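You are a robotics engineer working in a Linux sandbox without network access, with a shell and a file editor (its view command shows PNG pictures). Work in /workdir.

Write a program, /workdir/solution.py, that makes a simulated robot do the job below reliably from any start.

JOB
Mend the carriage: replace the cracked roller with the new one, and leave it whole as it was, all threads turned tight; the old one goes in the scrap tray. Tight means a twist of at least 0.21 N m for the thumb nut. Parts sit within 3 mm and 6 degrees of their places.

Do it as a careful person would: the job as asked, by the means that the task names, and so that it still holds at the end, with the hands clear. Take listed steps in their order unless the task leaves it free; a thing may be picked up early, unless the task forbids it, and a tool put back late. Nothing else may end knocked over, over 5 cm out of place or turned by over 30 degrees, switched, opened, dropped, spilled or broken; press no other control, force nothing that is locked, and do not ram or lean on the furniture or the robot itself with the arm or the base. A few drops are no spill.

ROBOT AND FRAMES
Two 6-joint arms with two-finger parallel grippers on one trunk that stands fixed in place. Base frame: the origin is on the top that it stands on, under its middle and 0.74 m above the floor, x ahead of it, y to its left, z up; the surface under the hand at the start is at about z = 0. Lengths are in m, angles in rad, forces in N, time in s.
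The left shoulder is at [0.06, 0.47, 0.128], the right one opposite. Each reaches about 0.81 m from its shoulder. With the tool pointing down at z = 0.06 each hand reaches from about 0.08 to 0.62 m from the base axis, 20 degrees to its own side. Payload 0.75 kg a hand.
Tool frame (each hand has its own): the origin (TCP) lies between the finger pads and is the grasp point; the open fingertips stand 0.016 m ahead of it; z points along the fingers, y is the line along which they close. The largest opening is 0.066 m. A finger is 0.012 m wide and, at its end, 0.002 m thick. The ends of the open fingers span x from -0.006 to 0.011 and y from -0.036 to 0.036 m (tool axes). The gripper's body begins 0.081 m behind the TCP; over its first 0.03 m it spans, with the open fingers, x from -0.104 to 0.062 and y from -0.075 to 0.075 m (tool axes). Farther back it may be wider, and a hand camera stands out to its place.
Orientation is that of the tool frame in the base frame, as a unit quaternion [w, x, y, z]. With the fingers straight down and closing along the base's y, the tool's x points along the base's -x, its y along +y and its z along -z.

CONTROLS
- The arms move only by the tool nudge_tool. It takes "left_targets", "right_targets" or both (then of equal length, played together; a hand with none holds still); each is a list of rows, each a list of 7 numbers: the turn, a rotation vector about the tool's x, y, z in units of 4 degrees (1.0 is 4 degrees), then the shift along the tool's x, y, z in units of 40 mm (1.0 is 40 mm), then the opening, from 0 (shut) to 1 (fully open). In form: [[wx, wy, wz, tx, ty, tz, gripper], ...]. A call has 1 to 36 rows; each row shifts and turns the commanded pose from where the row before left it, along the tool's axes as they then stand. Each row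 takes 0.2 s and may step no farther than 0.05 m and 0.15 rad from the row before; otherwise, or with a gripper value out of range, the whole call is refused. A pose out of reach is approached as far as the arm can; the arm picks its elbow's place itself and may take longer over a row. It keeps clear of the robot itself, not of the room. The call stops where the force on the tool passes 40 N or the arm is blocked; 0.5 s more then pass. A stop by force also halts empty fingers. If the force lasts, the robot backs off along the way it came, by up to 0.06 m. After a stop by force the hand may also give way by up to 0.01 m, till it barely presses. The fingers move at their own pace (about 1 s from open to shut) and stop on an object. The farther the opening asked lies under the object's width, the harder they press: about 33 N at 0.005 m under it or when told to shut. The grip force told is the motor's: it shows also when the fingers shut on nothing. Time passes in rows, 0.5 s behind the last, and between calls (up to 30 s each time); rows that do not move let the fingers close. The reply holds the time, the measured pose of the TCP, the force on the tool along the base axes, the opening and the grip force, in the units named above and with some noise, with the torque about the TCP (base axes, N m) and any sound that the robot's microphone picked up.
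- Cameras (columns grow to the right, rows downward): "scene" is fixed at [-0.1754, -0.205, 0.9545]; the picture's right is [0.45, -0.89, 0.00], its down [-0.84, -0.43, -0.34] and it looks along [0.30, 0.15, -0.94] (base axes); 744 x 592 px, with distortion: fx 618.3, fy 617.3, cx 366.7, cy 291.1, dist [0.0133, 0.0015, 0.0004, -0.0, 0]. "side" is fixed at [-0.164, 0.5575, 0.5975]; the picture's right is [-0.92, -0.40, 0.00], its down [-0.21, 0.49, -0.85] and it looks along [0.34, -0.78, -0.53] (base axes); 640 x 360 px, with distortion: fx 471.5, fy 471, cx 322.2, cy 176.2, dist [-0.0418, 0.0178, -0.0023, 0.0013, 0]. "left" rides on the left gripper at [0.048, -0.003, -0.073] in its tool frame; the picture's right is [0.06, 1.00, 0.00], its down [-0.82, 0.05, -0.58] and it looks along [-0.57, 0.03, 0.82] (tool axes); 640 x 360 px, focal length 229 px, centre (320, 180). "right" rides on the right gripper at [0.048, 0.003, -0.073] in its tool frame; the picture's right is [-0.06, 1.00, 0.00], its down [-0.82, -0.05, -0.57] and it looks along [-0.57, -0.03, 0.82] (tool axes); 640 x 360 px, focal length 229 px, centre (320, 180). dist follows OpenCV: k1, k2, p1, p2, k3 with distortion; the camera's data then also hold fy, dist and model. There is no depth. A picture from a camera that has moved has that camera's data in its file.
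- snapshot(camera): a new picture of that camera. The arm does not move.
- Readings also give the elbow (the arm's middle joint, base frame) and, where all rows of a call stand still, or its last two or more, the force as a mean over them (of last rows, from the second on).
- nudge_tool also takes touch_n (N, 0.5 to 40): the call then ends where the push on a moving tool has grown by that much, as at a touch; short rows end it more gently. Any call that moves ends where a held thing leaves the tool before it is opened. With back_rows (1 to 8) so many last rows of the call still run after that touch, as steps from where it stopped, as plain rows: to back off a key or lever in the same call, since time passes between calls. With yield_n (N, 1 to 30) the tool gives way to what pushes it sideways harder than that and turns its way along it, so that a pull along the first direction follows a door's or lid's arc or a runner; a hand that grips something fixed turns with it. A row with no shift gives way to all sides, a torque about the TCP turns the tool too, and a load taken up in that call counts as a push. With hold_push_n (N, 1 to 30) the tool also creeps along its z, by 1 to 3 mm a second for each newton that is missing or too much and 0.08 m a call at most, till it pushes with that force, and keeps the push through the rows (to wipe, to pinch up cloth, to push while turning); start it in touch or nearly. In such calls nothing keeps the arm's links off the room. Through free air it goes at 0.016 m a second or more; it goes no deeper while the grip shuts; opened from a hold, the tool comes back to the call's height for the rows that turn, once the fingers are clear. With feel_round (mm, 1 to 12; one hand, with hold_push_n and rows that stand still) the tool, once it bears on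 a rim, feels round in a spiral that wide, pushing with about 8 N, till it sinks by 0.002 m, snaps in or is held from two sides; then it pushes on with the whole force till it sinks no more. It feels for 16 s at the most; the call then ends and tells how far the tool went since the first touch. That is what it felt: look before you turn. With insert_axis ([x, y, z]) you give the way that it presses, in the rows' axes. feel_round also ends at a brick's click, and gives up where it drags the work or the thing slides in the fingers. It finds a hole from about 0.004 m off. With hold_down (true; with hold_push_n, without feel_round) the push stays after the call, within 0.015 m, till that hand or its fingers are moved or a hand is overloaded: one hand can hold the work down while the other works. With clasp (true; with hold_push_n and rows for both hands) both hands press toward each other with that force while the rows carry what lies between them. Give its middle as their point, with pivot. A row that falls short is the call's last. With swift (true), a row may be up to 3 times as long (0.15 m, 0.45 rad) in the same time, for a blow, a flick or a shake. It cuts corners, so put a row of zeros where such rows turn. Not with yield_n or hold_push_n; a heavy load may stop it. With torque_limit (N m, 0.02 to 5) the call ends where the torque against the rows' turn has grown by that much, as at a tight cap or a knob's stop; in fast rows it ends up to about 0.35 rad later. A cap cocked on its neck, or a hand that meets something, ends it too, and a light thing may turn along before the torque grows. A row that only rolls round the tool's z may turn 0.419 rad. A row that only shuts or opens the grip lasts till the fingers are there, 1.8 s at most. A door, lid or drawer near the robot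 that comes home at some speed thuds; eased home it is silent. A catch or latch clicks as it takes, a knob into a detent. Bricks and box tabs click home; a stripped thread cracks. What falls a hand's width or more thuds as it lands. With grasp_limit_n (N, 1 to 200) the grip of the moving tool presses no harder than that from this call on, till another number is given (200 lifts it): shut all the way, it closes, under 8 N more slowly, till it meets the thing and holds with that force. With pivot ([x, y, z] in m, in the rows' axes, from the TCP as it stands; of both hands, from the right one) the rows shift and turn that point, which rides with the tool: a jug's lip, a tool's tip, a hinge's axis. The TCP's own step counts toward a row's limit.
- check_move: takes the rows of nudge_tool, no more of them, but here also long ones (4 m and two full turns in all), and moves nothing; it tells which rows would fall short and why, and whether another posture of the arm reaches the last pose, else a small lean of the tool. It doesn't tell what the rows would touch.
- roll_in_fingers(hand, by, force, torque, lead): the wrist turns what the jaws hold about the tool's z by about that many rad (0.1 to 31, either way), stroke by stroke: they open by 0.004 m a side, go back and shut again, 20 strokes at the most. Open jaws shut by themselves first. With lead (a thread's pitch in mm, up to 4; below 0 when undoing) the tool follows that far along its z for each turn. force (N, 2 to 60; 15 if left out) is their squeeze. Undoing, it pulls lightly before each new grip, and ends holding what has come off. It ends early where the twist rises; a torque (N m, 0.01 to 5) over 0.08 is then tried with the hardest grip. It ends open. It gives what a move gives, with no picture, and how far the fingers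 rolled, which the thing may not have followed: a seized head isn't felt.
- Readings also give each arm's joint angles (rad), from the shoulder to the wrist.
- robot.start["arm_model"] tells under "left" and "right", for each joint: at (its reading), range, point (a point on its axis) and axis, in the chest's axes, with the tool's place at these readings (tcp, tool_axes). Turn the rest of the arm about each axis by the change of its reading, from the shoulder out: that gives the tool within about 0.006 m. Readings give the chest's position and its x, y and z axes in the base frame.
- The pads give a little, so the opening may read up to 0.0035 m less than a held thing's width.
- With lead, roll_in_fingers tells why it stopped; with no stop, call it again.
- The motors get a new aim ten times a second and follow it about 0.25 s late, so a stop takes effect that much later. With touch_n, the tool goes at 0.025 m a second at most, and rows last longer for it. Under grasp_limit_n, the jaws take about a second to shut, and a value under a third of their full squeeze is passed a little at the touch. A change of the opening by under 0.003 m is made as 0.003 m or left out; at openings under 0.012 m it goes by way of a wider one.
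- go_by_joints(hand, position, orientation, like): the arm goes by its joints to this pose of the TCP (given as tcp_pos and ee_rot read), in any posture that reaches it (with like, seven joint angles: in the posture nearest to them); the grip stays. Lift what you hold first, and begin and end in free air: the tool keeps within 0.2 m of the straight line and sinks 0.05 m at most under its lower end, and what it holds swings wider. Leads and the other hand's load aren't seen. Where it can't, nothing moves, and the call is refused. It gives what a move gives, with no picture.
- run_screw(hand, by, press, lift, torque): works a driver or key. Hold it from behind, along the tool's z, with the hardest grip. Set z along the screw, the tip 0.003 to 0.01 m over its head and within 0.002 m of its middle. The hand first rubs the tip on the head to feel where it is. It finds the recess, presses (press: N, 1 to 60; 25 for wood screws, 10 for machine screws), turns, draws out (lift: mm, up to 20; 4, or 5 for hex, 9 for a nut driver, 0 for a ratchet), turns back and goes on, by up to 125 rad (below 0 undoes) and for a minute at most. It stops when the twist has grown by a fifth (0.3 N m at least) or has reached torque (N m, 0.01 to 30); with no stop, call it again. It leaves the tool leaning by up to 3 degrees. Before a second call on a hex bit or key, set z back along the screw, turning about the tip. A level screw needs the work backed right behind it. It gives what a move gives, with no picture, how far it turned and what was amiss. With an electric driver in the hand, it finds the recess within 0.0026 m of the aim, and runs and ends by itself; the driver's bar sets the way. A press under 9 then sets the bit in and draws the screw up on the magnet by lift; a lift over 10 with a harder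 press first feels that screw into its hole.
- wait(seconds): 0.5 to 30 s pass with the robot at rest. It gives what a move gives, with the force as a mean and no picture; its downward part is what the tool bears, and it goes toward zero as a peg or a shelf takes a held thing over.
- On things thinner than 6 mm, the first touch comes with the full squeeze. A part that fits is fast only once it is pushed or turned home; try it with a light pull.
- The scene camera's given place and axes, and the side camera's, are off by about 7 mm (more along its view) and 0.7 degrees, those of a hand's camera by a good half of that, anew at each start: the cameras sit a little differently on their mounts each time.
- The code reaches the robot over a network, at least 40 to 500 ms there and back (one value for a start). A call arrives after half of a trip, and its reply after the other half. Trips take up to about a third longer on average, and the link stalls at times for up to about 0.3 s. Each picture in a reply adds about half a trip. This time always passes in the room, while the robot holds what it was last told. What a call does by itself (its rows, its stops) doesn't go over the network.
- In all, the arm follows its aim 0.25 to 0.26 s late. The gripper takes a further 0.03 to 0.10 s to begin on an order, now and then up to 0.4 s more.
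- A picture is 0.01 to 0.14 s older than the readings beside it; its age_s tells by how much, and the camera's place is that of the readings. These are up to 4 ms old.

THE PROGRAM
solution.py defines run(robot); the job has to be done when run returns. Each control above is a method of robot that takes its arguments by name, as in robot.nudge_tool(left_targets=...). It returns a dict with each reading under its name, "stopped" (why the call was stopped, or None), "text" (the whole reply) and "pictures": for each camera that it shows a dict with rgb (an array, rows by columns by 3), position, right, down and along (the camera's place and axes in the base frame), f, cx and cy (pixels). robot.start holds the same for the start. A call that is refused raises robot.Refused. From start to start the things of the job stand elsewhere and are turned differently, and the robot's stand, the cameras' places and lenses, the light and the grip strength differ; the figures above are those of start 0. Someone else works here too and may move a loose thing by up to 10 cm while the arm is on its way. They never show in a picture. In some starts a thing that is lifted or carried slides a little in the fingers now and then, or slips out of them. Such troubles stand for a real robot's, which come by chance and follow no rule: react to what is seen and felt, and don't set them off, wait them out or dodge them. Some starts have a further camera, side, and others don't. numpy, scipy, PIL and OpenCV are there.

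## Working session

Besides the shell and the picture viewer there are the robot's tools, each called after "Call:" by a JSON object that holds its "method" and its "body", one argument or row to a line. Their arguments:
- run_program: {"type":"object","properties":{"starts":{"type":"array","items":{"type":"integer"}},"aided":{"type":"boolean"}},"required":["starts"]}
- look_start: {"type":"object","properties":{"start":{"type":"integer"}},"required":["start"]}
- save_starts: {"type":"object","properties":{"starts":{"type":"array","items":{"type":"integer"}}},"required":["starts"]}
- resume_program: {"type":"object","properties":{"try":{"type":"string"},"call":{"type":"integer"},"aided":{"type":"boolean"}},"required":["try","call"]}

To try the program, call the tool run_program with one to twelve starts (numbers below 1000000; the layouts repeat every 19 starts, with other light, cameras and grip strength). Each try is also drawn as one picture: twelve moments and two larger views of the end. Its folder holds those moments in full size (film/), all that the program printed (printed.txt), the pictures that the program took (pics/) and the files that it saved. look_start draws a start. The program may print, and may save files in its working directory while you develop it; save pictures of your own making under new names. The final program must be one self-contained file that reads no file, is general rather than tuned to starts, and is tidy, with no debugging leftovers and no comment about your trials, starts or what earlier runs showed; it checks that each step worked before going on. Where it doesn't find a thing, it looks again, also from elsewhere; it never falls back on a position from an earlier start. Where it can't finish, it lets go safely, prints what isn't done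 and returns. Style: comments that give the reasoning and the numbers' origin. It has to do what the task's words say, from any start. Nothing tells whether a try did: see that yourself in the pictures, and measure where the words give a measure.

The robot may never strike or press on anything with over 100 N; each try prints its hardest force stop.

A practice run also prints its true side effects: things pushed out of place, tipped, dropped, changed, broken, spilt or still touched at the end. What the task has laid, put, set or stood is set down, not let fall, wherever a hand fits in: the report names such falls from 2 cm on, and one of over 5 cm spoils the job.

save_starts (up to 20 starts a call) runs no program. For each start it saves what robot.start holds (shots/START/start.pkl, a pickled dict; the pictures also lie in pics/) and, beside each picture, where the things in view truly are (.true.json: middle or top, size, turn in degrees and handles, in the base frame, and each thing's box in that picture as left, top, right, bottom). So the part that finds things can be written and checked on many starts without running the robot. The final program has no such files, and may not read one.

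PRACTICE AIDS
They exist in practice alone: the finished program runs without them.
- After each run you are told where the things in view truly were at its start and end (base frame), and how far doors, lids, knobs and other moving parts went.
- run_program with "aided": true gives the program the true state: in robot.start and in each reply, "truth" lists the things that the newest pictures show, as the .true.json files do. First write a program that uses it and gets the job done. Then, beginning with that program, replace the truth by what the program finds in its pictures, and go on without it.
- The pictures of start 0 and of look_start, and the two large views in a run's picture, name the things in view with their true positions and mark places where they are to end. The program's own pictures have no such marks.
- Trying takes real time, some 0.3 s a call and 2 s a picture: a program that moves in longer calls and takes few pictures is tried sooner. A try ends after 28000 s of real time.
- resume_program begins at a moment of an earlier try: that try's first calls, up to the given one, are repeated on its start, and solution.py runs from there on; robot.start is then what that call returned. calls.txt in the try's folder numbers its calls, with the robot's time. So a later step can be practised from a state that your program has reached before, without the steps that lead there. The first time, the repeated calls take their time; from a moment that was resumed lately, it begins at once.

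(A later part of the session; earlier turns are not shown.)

```bash
cd /workdir && cat src/40*.py src/50*.py
```

```text
# ---------------------------------------------------------------- one arm

# The hand cameras' stated places in the tool's frame.
STATED_MOUNT = {"left": twist([*np.radians([-28.06, -26.49, 83.65]), 0.0476, -0.0029, -0.0735]),
                "right": twist([*np.radians([-26.86, -28.56, 90.25]), 0.0476, 0.0029, -0.0735])}
JOINTS = [0, 1, 3, 4, 5, 6]  # the third of the seven readings is no joint on this arm
WAIST, SHOULDER, ELBOW, FOREARM, WRIST, ROLL = range(6)
# A joint rests until its command is this far from it (rad; measured by reversing small steps).
FRICTION = np.array([4.5, 11, 7.5, 2.5, 3, 4.5]) * 1e-3
# What the joint offsets don't explain of the true pose: 0.15 degrees and 0.5 mm, as measured.
LOCAL_SPREAD = np.diag(np.r_[[0.15 * DEG] * 3, [0.5 * MM] * 3] ** 2)


class Arm:
    """Moves one hand to true poses in the jig's frame.

    The readings are off by up to 6 degrees, mostly through a fixed offset in each joint. The
    state holds these six offsets, the jig's place in the base frame (x, y, z, yaw) and a small
    local remainder (six numbers). Every picture of the jig improves it, as in a Kalman filter.
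    """

    def __init__(self, robot, side):
        self.robot, self.side, self.sign = robot, side, 1 if side == "left" else -1
        model, chest = robot.start["arm_model"][side], np.array(robot.start["chest position"])
        self.model_angles = np.array(model["at"])[JOINTS]
        self.limits = np.array(model["range"])[JOINTS]
        self.points = np.array(model["point"])[JOINTS] + chest
        self.axes = np.array(model["axis"])[JOINTS]
        self.axes /= np.linalg.norm(self.axes, axis=1, keepdims=True)
        self.model_tool = pose(nearest_rotation(np.transpose(model["tool_axes"])), model["tcp"] + chest)
        self.mount = STATED_MOUNT[side]
        self.state = np.zeros(16)
        self.spread = np.diag(np.r_[np.array([2, 0.6, 1, 3, 3, 2]) * DEG, 18 * MM, 18 * MM, 3 * MM, 1.5 * DEG,
                                    np.zeros(6)] ** 2)
        self.spread[10:, 10:] = LOCAL_SPREAD
        self.grip, self.load = WIDE_OPEN, None
        self.angles = self.model_angles
        self.take_reply(robot.start, lost_aim=True)

    # ---- kinematics

    def forward(self, angles):
        turns = Rotation.from_rotvec(self.axes * (angles - self.model_angles)[:, None]).as_matrix()
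        result = np.eye(4)
        for turn, point in zip(turns, self.points):
            result = result @ pose(turn, point - turn @ point)
        return result @ self.model_tool

    def true_pose(self, angles, state=None):
        state = self.state if state is None else state
        return inverse(upright(*state[6:10])) @ self.forward(angles + state[:6]) @ twist(state[10:])

    @staticmethod
    def solve(kinematics, target, angles):
        """Newton's method for the joint angles; None where the pose is out of reach."""
        for _ in range(30):
            def error(at):
                return untwist(inverse(target) @ kinematics(at))
            if abs(error(angles)).max() < 1e-6:
                return angles
            step = np.linalg.lstsq(derivative(error, angles), error(angles), rcond=1e-3)[0]
            angles = angles - step * min(1, 0.5 / abs(step).max())
        return None

    def angles_for(self, target):
        """Joint angles with the elbow up that give a true pose, or None."""
        toward = apply(upright(*self.state[6:10]), target[:3, 3]) - self.points[WAIST]
        if np.hypot(*toward[:2]) > 0.7:
            return None
        waist = -self.sign * np.arctan2(toward[1], toward[0])
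        roll = wrapped(waist + self.sign * (yaw_of(target) + self.state[9]))
        angles = self.solve(self.true_pose, target, np.array([waist, 0.2, 1.6, 0, 1.35, roll]))
        # The margin leaves room for corrections and keeps the elbow and the wrist from being straight.
        margin = np.array([0.2, 0.1, 0.3, 1.8, 0.1, 0.2])
        if angles is None or angles[WRIST] < 0.45 or (angles < self.limits[:, 0] + margin).any() \
                or (angles > self.limits[:, 1] - margin).any():
            return None
        return angles

    @property
    def tool(self):
        return self.true_pose(self.angles)

    @property
    def camera(self):
        return self.tool @ self.mount

    # ---- readings

    def take_reading(self, read_pose, guess):
        before = self.angles
        angles = self.solve(self.forward, read_pose, guess)
        self.angles = guess if angles is None else angles
        # The local remainder belongs to one posture and fades as the joints turn.
        keep = np.exp(-np.linalg.norm(self.angles - before) / 0.4)
        self.state[10:] *= keep
        self.spread[10:] *= keep
        self.spread[:, 10:] *= keep
        self.spread[10:, 10:] += (1 - keep ** 2) * LOCAL_SPREAD
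        return self.angles - before

    def take_reply(self, reply, lost_aim=False):
        """lost_aim: the call stopped or steered by itself, and the command is now about here."""
        w, x, y, z = reply[self.side + "_ee_rot"]
        read_pose = pose(Rotation.from_quat([x, y, z, w]).as_matrix(), reply[self.side + "_tcp_pos"])
        change = self.take_reading(read_pose, np.array(reply[self.side + "_joint angles"])[JOINTS])
        self.opening = reply[self.side + "_opening"]
        self.force = np.array(reply[self.side + "_contact_force"])
        self.torque = np.array(reply[self.side + "_torque"])
        if lost_aim:
            self.aim, self.slack = self.angles.copy(), np.zeros(6)
        return change

    def feel_load(self):
        """The opening reads up to 3.5 mm under a held part's width; less, and the part is gone."""
        if self.load and self.opening < 2 * self.load.shape.radius - 6 * MM:
            part = self.release()
            part.lost = True
            raise Mishap(f"the {part.name} slipped out of the fingers")

    def release(self):
        part, self.load = self.load, None
        part.pose, part.holder = part.where(), None
        return part

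    def snapshot(self):
        picture = Picture(self.robot.snapshot(camera=self.side)["pictures"][self.side])
        change = self.take_reading(picture.given_pose @ inverse(STATED_MOUNT[self.side]), self.angles)
        self.slack = np.clip(self.slack - change, -FRICTION, FRICTION)
        picture.hidden = finger_shadow(picture, inverse(self.mount), self.opening)
        return picture

    def calibrate_mount(self, picture):
        """Finds where the camera truly sits from the outline of the open fingers."""
        def to_camera(state):
            return inverse(twist(state) @ STATED_MOUNT[self.side])

        # The fingers are the darkest third of the picture's lower half.
        side = 2 * ramp(picture.light - np.percentile(picture.light[200:], 30), 0.55, 0.2) - 1
        edge = finger_edges(WIDE_OPEN)
        shifts = grid([0], [0], [0], np.linspace(-12, 12, 13), np.linspace(-8, 8, 13), np.linspace(-12, 12, 13))
        start = best_start(picture, to_camera, edge, side, shifts * MM, 4)
        spread = np.diag(np.r_[[0.2 * DEG] * 3, [5 * MM] * 3] ** 2)
        fit = Fit(picture, lambda state: [to_camera(state)], lambda *_: [(0, edge, side)], spread, (12, 6, 3, 2), start)
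        if fit.share > 0.45:
            self.mount = inverse(to_camera(fit.state))
            picture.hidden = finger_shadow(picture, inverse(self.mount), self.opening)
        return fit.share > 0.45

    # ---- moves

    def play(self, path, **options):
        """Sends the joints along a path of angles, each with the lead that its friction needs."""
        rows, aim, slack, angles = [], self.aim, self.slack, self.angles
        for goal in path:
            turning = abs(goal - angles) > 1e-3
            lead = np.where(turning, np.sign(goal - angles) * FRICTION, slack)
            new_aim = aim + np.where(turning, goal - angles, 0) + lead - slack
            step = untwist(inverse(self.forward(aim)) @ self.forward(new_aim))
            rows.append([*step[:3] / (4 * DEG), *step[3:] / 0.04, self.grip / WIDE_OPEN])
            aim, slack, angles = new_aim, lead, np.where(turning, goal, angles)
        reply = self.robot.nudge_tool(**{self.side + "_targets": np.array(rows).tolist()}, **options)
        steered = bool(reply["stopped"]) or "hold_push_n" in options
        change = self.take_reply(reply, lost_aim=steered)
        if not steered:
            left_over = np.clip(self.slack + (aim - self.aim) - change, -FRICTION, FRICTION)
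            self.slack = np.where((abs(change) > 3e-3) & (change * slack > 0), slack, left_over)
            self.aim = aim
        self.feel_load()
        return reply

    def line(self, start, angles, target, step):
        """Poses along a straight line, at most `step` and 0.1 rad apart, without the start."""
        yaws = [yaw_of(tool) for tool in (start, target)]
        leans = [untwist(inverse(pointing_down(0, 0, 0, yaw)) @ tool)[:3] for yaw, tool in zip(yaws, (start, target))]
        turn, goal = wrapped(yaws[1] - yaws[0]), self.angles_for(target)
        if goal is not None:  # the last joint decides which way round, which may be the long way
            by_joints = self.sign * ((goal - angles)[ROLL] - (goal - angles)[WAIST])
            turn = by_joints + wrapped(turn - by_joints)
        shift, lean = target[:3, 3] - start[:3, 3], leans[1] - leans[0]
        count = int(max(np.linalg.norm(shift) / step, (abs(turn) + np.linalg.norm(lean)) / 0.1)) + 1
        return [pointing_down(*start[:3, 3] + shift * share, yaws[0] + turn * share)
                @ twist(np.r_[leans[0] + lean * share, 0, 0, 0]) for share in np.arange(1, count + 1) / count]

    def move(self, *targets, step=25 * MM, **options):
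        """Straight lines through true poses; `step` is the length of a row (0.2 s)."""
        path, here = [self.angles], self.tool
        for target in targets:
            for between in self.line(here, path[-1], target, step):
                path.append(self.solve(self.true_pose, between, path[-1]))
                if path[-1] is None:
                    raise Trouble(f"the {self.side} arm cannot reach {np.round(target[:3, 3], 3)}")
            here = target
        # Short last rows let the joints creep up to the goal and not swing past it.
        path = path[1:-1] + [path[-2] + (path[-1] - path[-2]) * share for share in (0.6, 0.9, 1)]
        for first in range(0, len(path), 36):
            stopped = self.play(path[first:first + 36], **options)["stopped"]
            if stopped:
                raise Mishap(f"the {self.side} arm was stopped: {stopped}")

    def roll(self, turn, rate=0.4, **options):
        """Turns the last joint alone; above zero is anticlockwise as seen from above."""
        count = int(abs(turn) / rate) + 1
        rows = [[0, 0, -turn / count / (4 * DEG), 0, 0, 0, self.grip / WIDE_OPEN]] * count
        reply = self.robot.nudge_tool(**{self.side + "_targets": rows}, **options)
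        self.aim[ROLL] += self.sign * turn
        self.slack[ROLL] = np.sign(self.sign * turn) * FRICTION[ROLL]
        self.take_reply(reply, lost_aim=bool(reply["stopped"]))
        return reply

    def settle(self, target, point=(0, 0, 0), within=1.0 * MM, height_within=1.2 * MM, yaw_within=2 * DEG):
        """Brings a point that rides with the tool to where the target pose has it.

        The big joints stick and then jump by a millimetre or two, so the last bit is done with
        the wrist's joints, which have a short lever, and the shoulder, which mostly lifts.
        """
        def error(angles):
            tool = self.true_pose(angles)
            turn = untwist(pose(target[:3, :3] @ tool[:3, :3].T))[:3]
            return np.r_[turn, apply(target, point) - apply(tool, point)]

        for patience in np.linspace(1, 1.7, 8):
            off = error(self.angles) / patience
            level, high, turned = np.hypot(*off[3:5]), abs(off[5]) > height_within, abs(off[2]) > yaw_within
            off *= patience
            if level > 3 * MM or np.hypot(*off[:2]) > 1.2 * DEG:
                joints, wanted = list(range(6)), list(range(6))
            elif level > within or high or turned:
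                joints = [FOREARM, WRIST] + [SHOULDER] * int(high) + [ROLL] * int(turned)
                wanted = [3, 4] + [5] * int(high) + [2] * int(turned)
            else:
                return True
            goal = self.angles.copy()
            goal[joints] -= np.linalg.solve(derivative(error, goal)[np.ix_(wanted, joints)], off[wanted])
            count = int(max(np.linalg.norm(off[3:]) / (10 * MM), np.linalg.norm(off[:3]) / 0.05)) + 1
            if self.play(np.linspace(self.angles, goal, count + 1)[[*range(1, count + 1), -1]])["stopped"]:
                raise Mishap(f"the {self.side} hand met something")
        return False

    def set_grip(self, opening, **options):
        self.grip = opening
        return self.play([self.angles] * 2, **options)


class Trouble(Exception):
    """A step that could not be done."""


class Mishap(Trouble):
    """A part got away or a move was stopped; the step can be begun anew."""


# ---------------------------------------------------------------- the things on the bench

# How far a part may be from a guess, as three turns and three shifts: lying flat on the top,
# on its stud or pin, between the fingers (tool axes), and fallen anyhow.
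LYING = [0.5 * DEG, 0.5 * DEG, 4 * DEG, 5 * MM, 5 * MM, 1 * MM]
ON_POST = [1 * DEG, 1 * DEG, 0.5 * DEG, 0.4 * MM, 0.4 * MM, 4 * MM]
HELD = [1 * DEG, 3 * DEG, 3 * DEG, 3 * MM, 0.5 * MM, 3 * MM]
FALLEN = [10 * DEG, 10 * DEG, 10 * DEG, 5 * MM, 5 * MM, 8 * MM]


class Thing:
    """`pose` is in the jig's frame, or in the tool's while `holder` has it; None till it is found.

    A part of the carriage also has a `seat` there, and the height `post` of its stud or pin.
    `lost` says that the thing is no longer where its pose has it.
    """

    def __init__(self, name, shape, pose=None, seat=None, post=None):
        self.name, self.shape, self.seat, self.post = name, shape, seat, post
        self.pose, self.holder, self.seated = seat if pose is None else pose, None, seat is not None
        self.lost = self.pose is None

    def where(self):
        return self.holder.tool @ self.pose if self.holder else self.pose

    def middle(self):
        return apply(self.where(), self.shape.middle)


class Bench:
    """Keeps track of the things and measures them, and the hands, in the pictures."""

    def __init__(self, robot):
        self.robot = robot
        sides = {1: "left", -1: "right"}
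        self.nuts = {s: Thing(f"{side} thumb nut", NUT, None, upright(0, s * STUD_Y, NUT_SEAT), STUD_TOP)
                     for s, side in sides.items()}
        self.buffers = {s: Thing(f"{side} buffer", BUFFER, None, upright(0, s * STUD_Y, BUFFER_SEAT), STUD_TOP)
                        for s, side in sides.items()}
        self.deck = Thing("deck", DECK, None, upright(0, 0, DECK_SEAT), STUD_TOP)
        self.new_roller = Thing("new roller", ROLLER)
        self.rollers = [Thing("roller", ROLLER, None, upright(x, y, ROLLER_SEAT), PIN_TOP) for x, y in PINS]
        self.rollers.append(self.new_roller)
        self.tray, self.leaflet, self.mast = Thing("scrap tray", TRAY), Thing("leaflet", LEAFLET), Thing("mast", MAST)
        self.jig = Thing("jig", JIG, upright())
        self.parts = [*self.nuts.values(), *self.buffers.values(), self.deck, *self.rollers]
        self.fixed = [self.jig, self.leaflet, self.mast, Thing("chassis", CHASSIS, upright()),
                      *(Thing("stud", STUD, upright(0, s * STUD_Y)) for s in sides),
                      *(Thing("pin", PIN, upright(x, y)) for x, y in PINS)]
        self.chassis = upright()  # it has a little play in the jig

    def standing(self, but=()):
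        return [thing for thing in self.parts + self.fixed + [self.tray]
                if not thing.lost and not thing.holder and thing not in but]

    def tall(self):
        return [thing for thing in (self.leaflet, self.mast) if not thing.lost]

    def clearance(self, points, things):
        """The least distance of points (jig frame) from those things.

        The leaflet and the mast are known only from afar, so they get a centimetre more.
        """
        return min([thing.shape.clearance(apply(inverse(thing.pose), points)).min() - 10 * MM * (thing in self.tall())
                    for thing in things] + [1.0])

    def seat_of(self, part, height=None):
        return self.chassis @ upright(*part.seat[:2, 3], part.seat[2, 3] if height is None else height)

    # ---- the scene camera

    def find_jig(self):
        """The jig's pose in the base frame, or None.

        The scene camera's stated place is off by up to 3 cm on the top, but for all things alike,
        so it is taken relative to the jig as it shows.
        """
        picture = Picture(self.robot.snapshot(camera="scene")["pictures"]["scene"])
        picture.camera = picture.given_pose
        jig, score = Plan(picture, (0.25, 0), 0.4, JIG_TOP, 4 * MM).find(JIG)
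        if score < 0.3:
            return None
        near = Plan(picture, jig[:2, 3], 0.16, JIG_TOP, 1.5 * MM)
        jig, _ = near.find(JIG, yaws=yaw_of(jig) + np.arange(-4, 4.1, 0.5) * DEG)
        picture.camera = inverse(jig) @ picture.given_pose
        self.scene, self.mast.pose, self.mast.lost = picture, inverse(jig), False
        return jig

    def look_from_afar(self):
        picture = Picture(self.robot.snapshot(camera="scene")["pictures"]["scene"])
        picture.camera = self.scene.camera
        return picture

    def find_leaflet(self):
        plan = Plan(self.scene, (0.1, 0), 0.5, 0, 4 * MM)
        # Farther than 0.3 m it is out of the way, and there the wall behind the top looks like it.
        self.leaflet.pose, score = plan.find(LEAFLET, plan.points[..., 0] < 0.3, np.arange(-45, 46, 3) * DEG)
        self.leaflet.lost = score < 0.2

    def spot(self, picture, thing, centre=(0, 0), within=0.5, on_top=True, not_at=()):
        """Looks for a thing by its colour and size; returns its rough pose, as if flat on the top, or None."""
        cell = 2 * MM if thing.shape.extent < 0.05 else 3 * MM
        plan = Plan(picture, centre, within + thing.shape.extent + 0.02, thing.shape.height / 2, cell)
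        allowed = np.linalg.norm(plan.points[..., :2] - centre, axis=-1) < within
        for place in not_at:
            allowed &= np.linalg.norm(plan.points[..., :2] - place[:2, 3], axis=-1) > thing.shape.extent
        for other in self.standing(but=[thing]):
            if other is self.leaflet or (other is self.jig and on_top):
                allowed &= other.shape.beside(apply(inverse(other.pose), plan.points)) > 0
            elif other.shape.colour == thing.shape.colour:
                plan.leave_out(other.shape, other.pose, 3 * MM)
            elif other is self.deck and thing.shape.colour == "dark":
                plan.leave_out(DECK.solids[1], other.pose, 0)
        place, score = plan.find(thing.shape, allowed, on_top=on_top)
        self.score = score
        return place if score > 0.3 else None

    # ---- the hand cameras

    def in_view(self, picture, camera, edge, own=None, margin=2 * MM):
        """The points of an edge (jig frame) that neither the fingers nor another part hide."""
        pixels = picture.pixels(apply(inverse(camera), edge[:, :3]))
        shown = sample(picture.hidden, pixels) < 0.1
        for part in self.parts:
            if part is not own and not part.lost:
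                to_part = inverse(part.where())
                shown &= ~part.shape.hides(apply(to_part, edge[:, :3]), apply(to_part, camera[:3, 3]), margin)
        return shown

    def look(self, arm):
        """Takes a picture and corrects the arm's true pose by the jig, if enough of it shows."""
        picture = arm.snapshot()
        self.place_camera(arm, picture)
        picture.camera = arm.camera
        return picture

    def place_camera(self, arm, picture):
        """The unknowns are the change of the arm's state and the chassis' place (x, y, yaw)."""
        def camera(change):
            return arm.true_pose(arm.angles, arm.state + change[:16]) @ arm.mount

        def chassis(change):
            return self.chassis @ upright(change[16], change[17], 0, change[18])

        def frames(change):
            to_camera = inverse(camera(change))
            return to_camera, to_camera @ chassis(change)

        side = (picture.shows("jig") - picture.shows("top")) * (1 - picture.hidden)

        def edges(change, reach):
            now = camera(change)
            outline = jig_outline(now[:3, 3])
            found = [(0, outline[self.in_view(picture, now, outline)], side)]
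            if reach <= 3:  # close enough not to mistake one edge for its neighbour
                rim = prism_outline(rectangle(*CHASSIS_HALF), CHASSIS_BEVEL, CHASSIS_BEVEL, now[:3, 3])
                found.append((1, rim[self.in_view(picture, now, rim)], None))
                for roller in self.rollers:
                    if roller.seated:
                        rim = moved(roller.seat, np.vstack(ROLLER.edges(now[:3, 3] - roller.seat[:3, 3])))
                        found.append((1, rim[self.in_view(picture, now, rim, roller)], None))
            return [item for item in found if len(item[1])]

        start, reaches = np.zeros(19), (8, 4, 3, 3, 2)
        if arm.spread[WRIST, WRIST] > (1.9 * DEG) ** 2:
            # The first picture: try out the offsets that shift, turn and scale the view most.
            tries = grid(*[np.linspace(-14, 14, 19) * DEG] * 2, np.array([-4, 0, 4]) * DEG, [-0.012, 0, 0.012])
            candidates = np.zeros((len(tries), 19))
            candidates[:, [FOREARM, WRIST, ROLL, 8]] = tries
            outline = jig_outline(arm.camera[:3, 3])
            start = best_start(picture, lambda change: frames(change)[0], outline, side, candidates, 4)
            reaches = (14, 10, 6, 4, 3, 3, 2)
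        spread = block_diag(arm.spread, np.diag(np.square([0.4 * MM, 0.4 * MM, 0.25 * DEG])))
        fit = Fit(picture, frames, edges, spread, reaches, start)
        picture.fit = fit
        if fit.count < 50 or fit.share < 0.6:
            return False
        arm.state, arm.spread, self.chassis = arm.state + fit.state[:16], fit.spread[:16, :16], chassis(fit.state)
        return True

    def measure(self, picture, part, guess, spread, axes=np.eye(3), reaches=(10, 6, 4, 3, 2)):
        """Fits a part's pose near a guess; `spread` is that of turns and shifts along `axes`."""
        frame = pose(axes, apply(guess, part.shape.middle))
        rest, to_camera, side = inverse(frame) @ guess, inverse(picture.camera), picture.side(part.shape.colour)

        def edges(change, reach):
            now = frame @ twist(change) @ rest
            outline, inner = part.shape.edges(apply(inverse(now), picture.camera[:3, 3]))
            found = [(outline, side)] if reach > 3 else [(outline, None), (inner, None)]
            found = [(edge[self.in_view(picture, picture.camera, moved(now, edge), part, 0.5 * MM)], by)
                     for edge, by in found if len(edge)]
            return [(0, edge, by) for edge, by in found if len(edge)]

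        fit = Fit(picture, lambda change: [to_camera @ frame @ twist(change) @ rest], edges,
                  np.diag(np.square(spread)), reaches)
        fit.pose = frame @ twist(fit.state) @ rest
        fit.share *= min(1, fit.count / 30)  # a few points fit anywhere
        return fit

    @staticmethod
    def likely_poses(picture, shape, attitudes, middles, count):
        """Tries a shape's edges in each attitude and at each place; gives the best few poses."""
        to_camera, side, centre = inverse(picture.camera), picture.side(shape.colour), middles.mean(0)
        tried = []
        for attitude in attitudes:
            place = pose(attitude, centre - attitude @ shape.middle)
            outline, inner = shape.edges(apply(inverse(place), picture.camera[:3, 3]))
            edge = moved(place, outline if shape.round else np.vstack([outline, inner]))
            step = 3 * project_edge(picture, to_camera, edge)[1]
            pixels = picture.pixels(apply(to_camera, edge[:, :3] + (middles - centre)[:, None]))
            within, without = pixels - step, pixels + step
            score = np.minimum(np.linalg.norm(sample(picture.logs, within) - sample(picture.logs, without), axis=2), 0.6)
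            score += np.clip(sample(side, within) - sample(side, without), -1, 1) * (np.arange(len(edge)) < len(outline))
            shown = picture.covers(pixels) & (sample(picture.hidden, within) + sample(picture.hidden, without) < 0.1)
            score = (score * shown).sum(1) / (shown.sum(1) + 0.2 * len(edge))
            tried.append((score.max(), upright(*middles[score.argmax()] - centre) @ place))
        return [place for _, place in sorted(tried, key=lambda item: -item[0])[:count]]

    def measure_load(self, picture, part):
        """Finds how a part sits between the fingers, where it may have slid or turned."""
        guess, axes, shape = part.where(), part.holder.tool[:3, :3], part.shape
        fits = [self.measure(picture, part, guess, HELD, axes, (4, 3, 3, 2))]
        if fits[0].share < 0.8:
            turns = grid([0], np.arange(-30, 31, 6), [0] if shape.round else np.arange(-12, 13, 4)) * DEG
            attitudes = axes @ Rotation.from_rotvec(turns).as_matrix() @ axes.T @ guess[:3, :3]
            middles = part.middle() + grid(np.arange(-12, 13, 1.5), [0], np.arange(-8, 13, 2)) @ axes.T * MM
            guesses = self.likely_poses(picture, shape, attitudes, middles, 3)
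            guesses += [shape.upside_down(guess)] * bool(shape.boss)
            fits += [self.measure(picture, part, place, HELD, axes, (6, 4, 3, 3, 2)) for place in guesses]
        fit = best_of(fits[:1], fits[1:])
        if fit.share > 0.55:
            part.pose = inverse(part.holder.tool) @ fit.pose

    def examine(self, picture, part, middle, spacing):
        """Fits of a part that may lie any way up, with its middle near the ray to `middle`."""
        ray = picture.camera[:3, 3] - middle
        heights = np.arange(6, 80, 8) * MM if JIG.beside(middle) < 60 * MM else np.array([8, 14, 20]) * MM
        beside = grid(*[np.arange(-3, 4) * spacing if part.shape.round else np.arange(-1, 2) * spacing] * 2, [0])
        middles = np.vstack([middle + ray * (z - middle[2]) / ray[2] + beside for z in heights])
        guesses = self.likely_poses(picture, part.shape, part.shape.attitudes(), middles, 8)
        if part.shape.boss:
            guesses += [part.shape.upside_down(guess) for guess in guesses[:4]]
        return [self.measure(picture, part, guess, FALLEN, reaches=(8, 6, 4, 3, 3, 2)) for guess in guesses]

    def locate(self, picture, part, centre, within):
        """Finds a loose part near `centre` and how it lies; tells whether it did."""
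        shape, rejected = part.shape, []
        if part is self.tray:
            place = self.spot(picture, part, centre, within)
            part.pose, part.lost = (part.pose, True) if place is None else (place, False)
            return not part.lost
        for _ in range(3):
            flat = self.spot(picture, part, centre, within, not shape.round, rejected)
            plain, others = [], []
            if flat is not None:
                rejected.append(flat)
                plain = [self.measure(picture, part, guess, LYING)
                         for guess in [flat] + [shape.upside_down(flat)] * bool(shape.boss)]
            if not plain or max(fit.share for fit in plain) < 0.85:
                if shape is DECK:  # on the chassis, which is of the same metal, only its cup stands out
                    places = grid(*[np.arange(-60, 61, 3)] * 2, np.arange(10, 80, 8)) * MM + (*centre, 0)
                    cup = self.likely_poses(picture, CUP_FLOOR, [np.eye(3)], places, 1)[0]
                    others = self.examine(picture, part, cup[:3, 3] - (0, 0, 3 * MM), 3 * MM)
                elif flat is not None:
                    others = self.examine(picture, part, apply(flat, shape.middle), 2.5 * MM)
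            fit = best_of(plain, others)
            if fit and fit.share > 0.6:
                part.pose, part.lost = self.at_rest(picture, shape, fit.pose), False
                return True
            if flat is None or shape is DECK:
                break
        return False

    @staticmethod
    def at_rest(picture, shape, place):
        """One picture tells distance poorly, so a part that nearly touches the top is taken to."""
        if not shape.boss and place[2, 2] < 0:
            place = shape.upside_down(place)
        height = shape.lowest(place)
        if height < 3 * MM:
            ray = picture.camera[:3, 3] - place[:3, 3]
            place = upright(*-ray * height / ray[2]) @ place
        return place

    def is_bare(self, picture, part, place, stuff):
        """Whether only that stuff shows round a place, as far as the part in the hand lets it be seen."""
        plan = Plan(picture, place[:2, 3], part.shape.extent + 20 * MM, place[2, 3])
        plan.leave_out(part.shape, part.where(), 3 * MM)
        near = plan.seen & (part.shape.beside(apply(inverse(place), plan.points)) < 14 * MM)
        return (plan.shows(stuff)[near] < 0.1).sum() < 0.06 * near.sum() + 5


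def best_of(plain, others):
    """The fit with most points on an edge; the freer ones have to be clearly better."""
    rated = [(fit.share, fit) for fit in plain] + [(fit.share - 0.1, fit) for fit in others]
    return max(rated, key=lambda item: item[0])[1] if rated else None
```

```bash
cd /workdir && cat src/60*.py
```

```text
# ---------------------------------------------------------------- getting about, taking and putting

HOVER = 30 * MM               # from a grip back to where the fingertips are clear of the part
AMPLE = 20 * MM               # more room than this round the hand is no better
LEAN = (-55 * DEG, 38 * DEG)  # how far the hand can lean on the top before its body comes near it
YAWS = np.arange(-12, 12) * 15 * DEG


def opening_for(part):
    return min(WIDE_OPEN, 2 * part.shape.radius + 14 * MM)


def tips_over_foot(part):
    """The fingertips stay 3 mm above what a ring lies on, and 2 mm above the plate round the deck's cup."""
    return DECK.plate + 2 * MM if part.shape is DECK else 3 * MM


def grip_on(part, place, turn, lean=0.0):
    """The tool's pose that grips a part at that place across its axis."""
    middle = part.shape.middle[2]
    tool = place @ pointing_down(0, 0, middle, turn) @ twist([0, lean, 0, 0, 0, 0])
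    tool = backed(tool, TIP_AHEAD + tips_over_foot(part) - middle)
    return raised(tool, max(0, 2 * MM - apply(tool, hand_points(opening_for(part)))[:, 2].min()))


def tool_for(part, place, yaw):
    """The tool's pose, at about that yaw, that stands the part in the hand on that place.

    Where the hand cannot lean far enough for that, the part stands on its edge there.
    """
    turn = yaw - yaw_of(place @ inverse(part.pose))
    tool = place @ upright(yaw=turn if part.shape.round else np.pi * round(turn / np.pi)) @ inverse(part.pose)
    about = upright(*apply(part.pose, part.shape.middle))
    tool = tool @ about @ twist([0, np.clip(lean_of(tool), *LEAN) - lean_of(tool), 0, 0, 0, 0]) @ inverse(about)
    return raised(tool, place[2, 3] - part.shape.lowest(tool @ part.pose))


def sits_square(part):
    """Whether the part in the hand is held well enough to go onto its stud or pin."""
    depth = part.pose[2, 3] - TIP_AHEAD - tips_over_foot(part)
    return (-part.pose[2, 2] > np.cos(12 * DEG) and abs(part.pose[0, 3]) < 8 * MM and -2.5 * MM < depth < 7 * MM
            and (part.shape.round or abs(part.pose[0, 1]) < np.sin(20 * DEG)))


class Hands:
    """What either arm does with a single part. Only one arm at a time is away from its rest."""

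    def __init__(self, robot):
        self.bench = Bench(robot)
        self.arms = {1: Arm(robot, "left"), -1: Arm(robot, "right")}
        self.busy = None

    # ---- getting about

    @staticmethod
    def carriage_yaw(arm, part=None):
        """The camera looks along the carriage from the arm's own side, where it sees most of the jig.

        With the deck it looks across, and so sees both of its holes.
        """
        return 0 if part and part.shape is DECK else -arm.sign * np.pi / 2

    @staticmethod
    def rest_pose(arm):
        """In front of its shoulder, out of the other arm's way and of the scene camera's view."""
        return inverse(upright(*arm.state[6:10])) @ pointing_down(0.24, arm.sign * 0.42, 0.22, -arm.sign * 0.6)

    def room(self, tools, points, things):
        return self.bench.clearance(np.vstack([apply(tool, points) for tool in tools]), things)

    def travel(self, arm, target):
        """Goes up only as far as the things on the way ask, across, and straight down."""
        if self.busy is not arm:
            self.rest()
        self.busy = arm
        start, points, tall = arm.tool, hand_points(max(arm.opening, arm.grip)), self.bench.tall()
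        if arm.load:
            points = np.vstack([points, apply(arm.load.pose, arm.load.shape.corners)])

        def across(route):
            tools, angles = [route[0]], arm.angles
            for tool in route[1:]:
                tools += arm.line(tools[-1], angles, tool, 10 * MM)
                reached = arm.angles_for(tool)
                angles = angles if reached is None else reached
            return tools

        height = max(start[2, 3], target[2, 3])
        route = first, last = raised(start, height - start[2, 3]), raised(target, height - target[2, 3])
        if self.room(across(route), points, tall) < 10 * MM:
            # Near the mast or the leaflet it may have to turn at one end, or to go by the carriage.
            halfway = (0, (start[1, 3] + target[1, 3]) / 2)
            vias = [pointing_down(*at, height, yaw_of(like))
                    for at, like in ((last[:2, 3], start), (first[:2, 3], target), (halfway, start), (halfway, target))]
            routes = [route] + [(first, via, last) for via in vias if arm.angles_for(via) is not None]
            route = max(routes, key=lambda way: min(self.room(across(way), points, tall), 10 * MM))
        tools, low = across(route), self.bench.standing(but=tall)
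        # Someone may have moved a loose thing, so it also stays above the tallest of those.
        rise = max(0, TRAY.height + 6 * MM - min(apply(tool, points)[:, 2].min() for tool in tools))
        while rise < 0.1 and self.room([raised(tool, rise) for tool in tools], points, low) < 5 * MM:
            rise += 4 * MM
        arm.move(*[raised(tool, rise) for tool in route], target, step=12 * MM if arm.load else 25 * MM)

    def rest(self):
        if self.busy:
            self.travel(self.busy, self.rest_pose(self.busy))
            self.busy = None

    def choose(self, arm, tools, costs, opening, but=()):
        """Of these tool poses the one within reach that has most room for its cost, and that room."""
        points, things = hand_points(opening), self.bench.standing(but)
        rooms = np.array([min(self.room([tool, backed(tool, HOVER / 2), backed(tool, HOVER)], points, things), AMPLE)
                          for tool in tools])
        for index in np.argsort(np.array(costs) - rooms + 0.1 * (rooms < 0))[:40]:
            tool = tools[index]
            if all(arm.angles_for(at) is not None for at in (tool, raised(backed(tool, HOVER), 0.05))):
                return tool, rooms[index]
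        return None, -1.0

    def best_grip(self, arm, part, place, liked=None):
        """The best grip on a part at that place, and the room round the hand; (None, -1) out of reach.

        A part that lies on its side or upside down is taken with the hand leaning, so that it
        can be stood up by leaning the other way. Costs are in metres of room.
        """
        liked = self.carriage_yaw(arm, part) if liked is None else liked
        tools, costs = [], []
        for lean in np.arange(-180, 180, 9) * DEG if tilt_of(place) > 10 * DEG else [0]:
            for turn in YAWS:
                tool = grip_on(part, place, turn, lean)
                if LEAN[0] <= lean_of(tool) <= LEAN[1] and abs(tool[2, 1]) < np.sin(35 * DEG):
                    tools.append(tool)
                    costs.append(30 * MM * abs(lean - np.clip(lean, *LEAN)) + 3 * MM * abs(lean)
                                 + 10 * MM * abs(tool[2, 1]) + 2 * MM * abs(wrapped(yaw_of(tool) - liked))
                                 + 15 * MM * abs(wrapped(turn, np.pi)) * (not part.shape.round))
        return self.choose(arm, tools, costs, opening_for(part), [part])

    # ---- finding

    def view_over(self, arm, point, height=0.13):
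        tools = [pointing_down(*point, height, yaw) for yaw in YAWS]
        view, room = self.choose(arm, tools, 2 * MM * abs(wrapped(YAWS - self.carriage_yaw(arm))), WIDE_OPEN)
        return view if room > 0 else None

    def places_to_search(self, thing):
        """Where it last was, where the scene camera shows it, and then all round the jig."""
        if thing.pose is not None:
            yield thing.pose[:2, 3]
        self.rest()
        place = self.bench.spot(self.bench.look_from_afar(), thing)
        if place is not None:
            yield place[:2, 3]
        own_side = 1 if thing.pose is not None and thing.pose[1, 3] > 0 else -1
        for side in (own_side, -own_side):
            for x, y in ((0, 0.03), (-0.08, 0.12), (0.08, 0.15), (0, 0.28), (-0.1, 0.26), (0.15, 0.3)):
                yield np.array([x, side * y])

    def search(self, thing, arms=None):
        """Finds a thing that has fallen or been moved."""
        thing.lost = True
        for point in self.places_to_search(thing):
            for arm in arms or sorted(self.arms.values(), key=lambda arm: -arm.sign * point[1] - 0.1 * (arm is self.busy)):
                view = self.view_over(arm, point)
                if view is not None:
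                    self.travel(arm, view)
                    if self.bench.locate(self.bench.look(arm), thing, point, 0.25):
                        return
                    break
        raise Trouble(f"the {thing.name} was not found")

    def hover_over(self, arm, part):
        """Brings the open hand over a part, measures where that is, and gives the grip for it."""
        bench, arm.grip = self.bench, opening_for(part)
        if part.seated:
            yaw = self.carriage_yaw(arm, part)
            self.travel(arm, backed(grip_on(part, bench.seat_of(part, part.pose[2, 3]), yaw), HOVER))
            picture = bench.look(arm)
            guess = bench.seat_of(part, part.pose[2, 3])
            fit = bench.measure(picture, part, guess, ON_POST)
            part.pose = bench.seat_of(part, fit.pose[2, 3]) if fit.share > 0.6 else guess
            return grip_on(part, part.pose, yaw)
        grip, _ = self.best_grip(arm, part, part.pose)
        for _ in range(4):
            if grip is None:
                break
            arm.grip = WIDE_OPEN
            self.travel(arm, backed(grip, HOVER + 10 * MM))
            if not bench.locate(bench.look(arm), part, part.middle()[:2], 0.12):
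                part.lost = True
                raise Mishap(f"the {part.name} is not where it was")
            before, (grip, _) = grip, self.best_grip(arm, part, part.pose, yaw_of(grip))
            change = None if grip is None else untwist(inverse(before) @ grip)
            if grip is not None and np.linalg.norm(change[3:]) < 15 * MM and np.linalg.norm(change[:3]) < 25 * DEG:
                arm.grip = opening_for(part)
                return grip
        raise Mishap(f"the {arm.side} hand found no grip on the {part.name}")

    # ---- taking and letting go

    @staticmethod
    def reach_to(arm, grip):
        """Lines up with the fingertips just above the part, and then goes down round it."""
        arm.move(backed(grip, 18 * MM))
        arm.settle(backed(grip, 18 * MM), within=1.5 * MM, height_within=2 * MM)
        arm.move(grip, step=5 * MM, touch_n=20)
        arm.settle(grip)

    @staticmethod
    def shut_on(arm, part):
        arm.set_grip(0.0)
        if abs(arm.opening + 1.5 * MM - 2 * part.shape.radius) > 3.5 * MM:
            arm.set_grip(opening_for(part))
            part.lost, part.seated = True, False
            raise Mishap(f"the fingers did not get hold of the {part.name}")

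    def take(self, arm, part):
        self.reach_to(arm, self.hover_over(arm, part))
        self.shut_on(arm, part)
        lowest, over_jig = part.shape.lowest(part.pose), JIG.beside(part.middle()) < 0
        in_hand = inverse(arm.tool) @ part.pose
        part.pose = upright(y=-apply(in_hand, part.shape.middle)[1]) @ in_hand  # the fingers centre it
        part.holder, part.seated, arm.load = arm, False, part
        arm.move(raised(arm.tool, max(15 * MM, (part.post + 6 * MM - lowest) * over_jig)), step=4 * MM)
        self.check_load(arm)

    def check_load(self, arm):
        picture = self.bench.look(arm)
        self.bench.measure_load(picture, arm.load)
        return picture

    @staticmethod
    def let_go(arm):
        part = arm.release()
        arm.set_grip(opening_for(part))
        arm.move(backed(arm.tool, HOVER), step=8 * MM)

    # ---- putting down

    def set_down(self, arm, place, yaw, stuff="top"):
        """Sets the load down on that place, unless anything but that stuff shows there."""
        part = arm.load
        self.travel(arm, raised(tool_for(part, place, yaw), TRAY.height + 6 * MM - place[2, 3]))
        if not self.bench.is_bare(self.check_load(arm), part, place, stuff):
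            return False
        tool = tool_for(part, place, yaw)
        arm.move(raised(tool, 10 * MM), step=8 * MM)
        arm.move(raised(tool, -1 * MM), step=3 * MM)  # the arm gives, so that is a light touch
        self.let_go(arm)
        if tilt_of(part.pose) > 10 * DEG:
            part.lost = True  # it has tipped over from its edge
        else:
            part.pose = upright(*part.pose[:2, 3], place[2, 3], yaw_of(part.pose))
        return True

    def parking_places(self, arm, next_arm):
        """Free places on the top, the nearest to the carriage first, each with the tool's yaw there."""
        bench, part = self.bench, arm.load
        plan, things = Plan(bench.scene, (0, 0), 0.45, 0, 5 * MM), bench.standing()
        steps = np.arange(-26, 27) * plan.cell
        offsets = grid(steps, steps, [0]).reshape(len(steps), -1, 3)
        for gap in (30 * MM, 16 * MM):
            for turn in [0] if part.shape.round else [0, np.pi / 2]:
                footprint = part.shape.beside(apply(upright(yaw=-turn), offsets)) < gap
                bare = plan.mean(plan.shows("top") > 0.3, footprint) > 0.98
                spots = plan.points[::3, ::3][bare[::3, ::3]]
                for spot in sorted(spots, key=lambda at: np.linalg.norm(at[:2] - (0, next_arm.sign * 0.11))):
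                    place = upright(*spot, turn)
                    if bench.clearance(apply(place, part.shape.corners) * (1, 1, 0), things) < gap:
                        continue
                    tools = [tool_for(part, place, yaw) for yaw in (YAWS if part.shape.round else (0, np.pi))]
                    costs = [2 * MM * abs(wrapped(yaw_of(tool) - self.carriage_yaw(arm, part))) for tool in tools]
                    tool, room = self.choose(arm, tools, costs, opening_for(part))
                    if min(room, self.best_grip(next_arm, part, place)[1]) > 0.6 * gap:
                        yield place, yaw_of(tool)

    def park(self, arm, next_arm):
        """Puts the load down where `next_arm` can take it."""
        taken = []
        for place, yaw in self.parking_places(arm, next_arm):
            if all(np.linalg.norm((place - other)[:2, 3]) > 50 * MM for other in taken):
                if self.set_down(arm, place, yaw):
                    return
                taken.append(place)
        raise Trouble(f"there is no free place for the {arm.load.name}")

    def thread_on(self, arm, depth):
        """Slips the load over its stud or pin, and down till its foot is at `depth`."""
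        part, yaw = arm.load, self.carriage_yaw(arm, arm.load)
        yaw_within = 0.4 * DEG if part.shape is DECK else 5 * DEG  # 0.4 degrees are 0.5 mm at a stud

        def tool_at(height, shift=(0, 0)):
            return tool_for(part, upright(*shift) @ self.bench.seat_of(part, height), yaw)

        def off_seat():
            self.check_load(arm)
            return (part.where() - self.bench.seat_of(part))[:3, 3]

        self.travel(arm, tool_at(part.post + 8 * MM))
        # The chamfers forgive about 1.5 mm. If it stands on the tip, it tries a little to each side.
        for shift in np.array([(0, 0), (0, 0), (1, 0), (-1, 0), (0, 1), (0, -1)]) * MM:
            for _ in range(2):
                off_seat()
                if not sits_square(part):
                    raise Mishap(f"the {part.name} has slid in the fingers")
                arm.settle(tool_at(part.post + 3.5 * MM, shift), part.pose[:3, 3], 0.6 * MM, yaw_within=yaw_within)
            arm.move(raised(arm.tool, max(part.post - 6 * MM, depth - 2 * MM) - part.where()[2, 3]), step=2 * MM)
            off = off_seat()
            if np.hypot(*off[:2]) < 1.8 * MM and part.where()[2, 3] < max(part.post - 2.5 * MM, depth + 1.5 * MM):
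                break
            arm.move(tool_at(part.post + 6 * MM), step=4 * MM)
        else:
            raise Mishap(f"the {part.name} does not go on")
        if part.where()[2, 3] > depth + 2 * MM:
            arm.move(raised(arm.tool, depth - 1.5 * MM - part.where()[2, 3]), step=3 * MM)
            self.check_load(arm)
```

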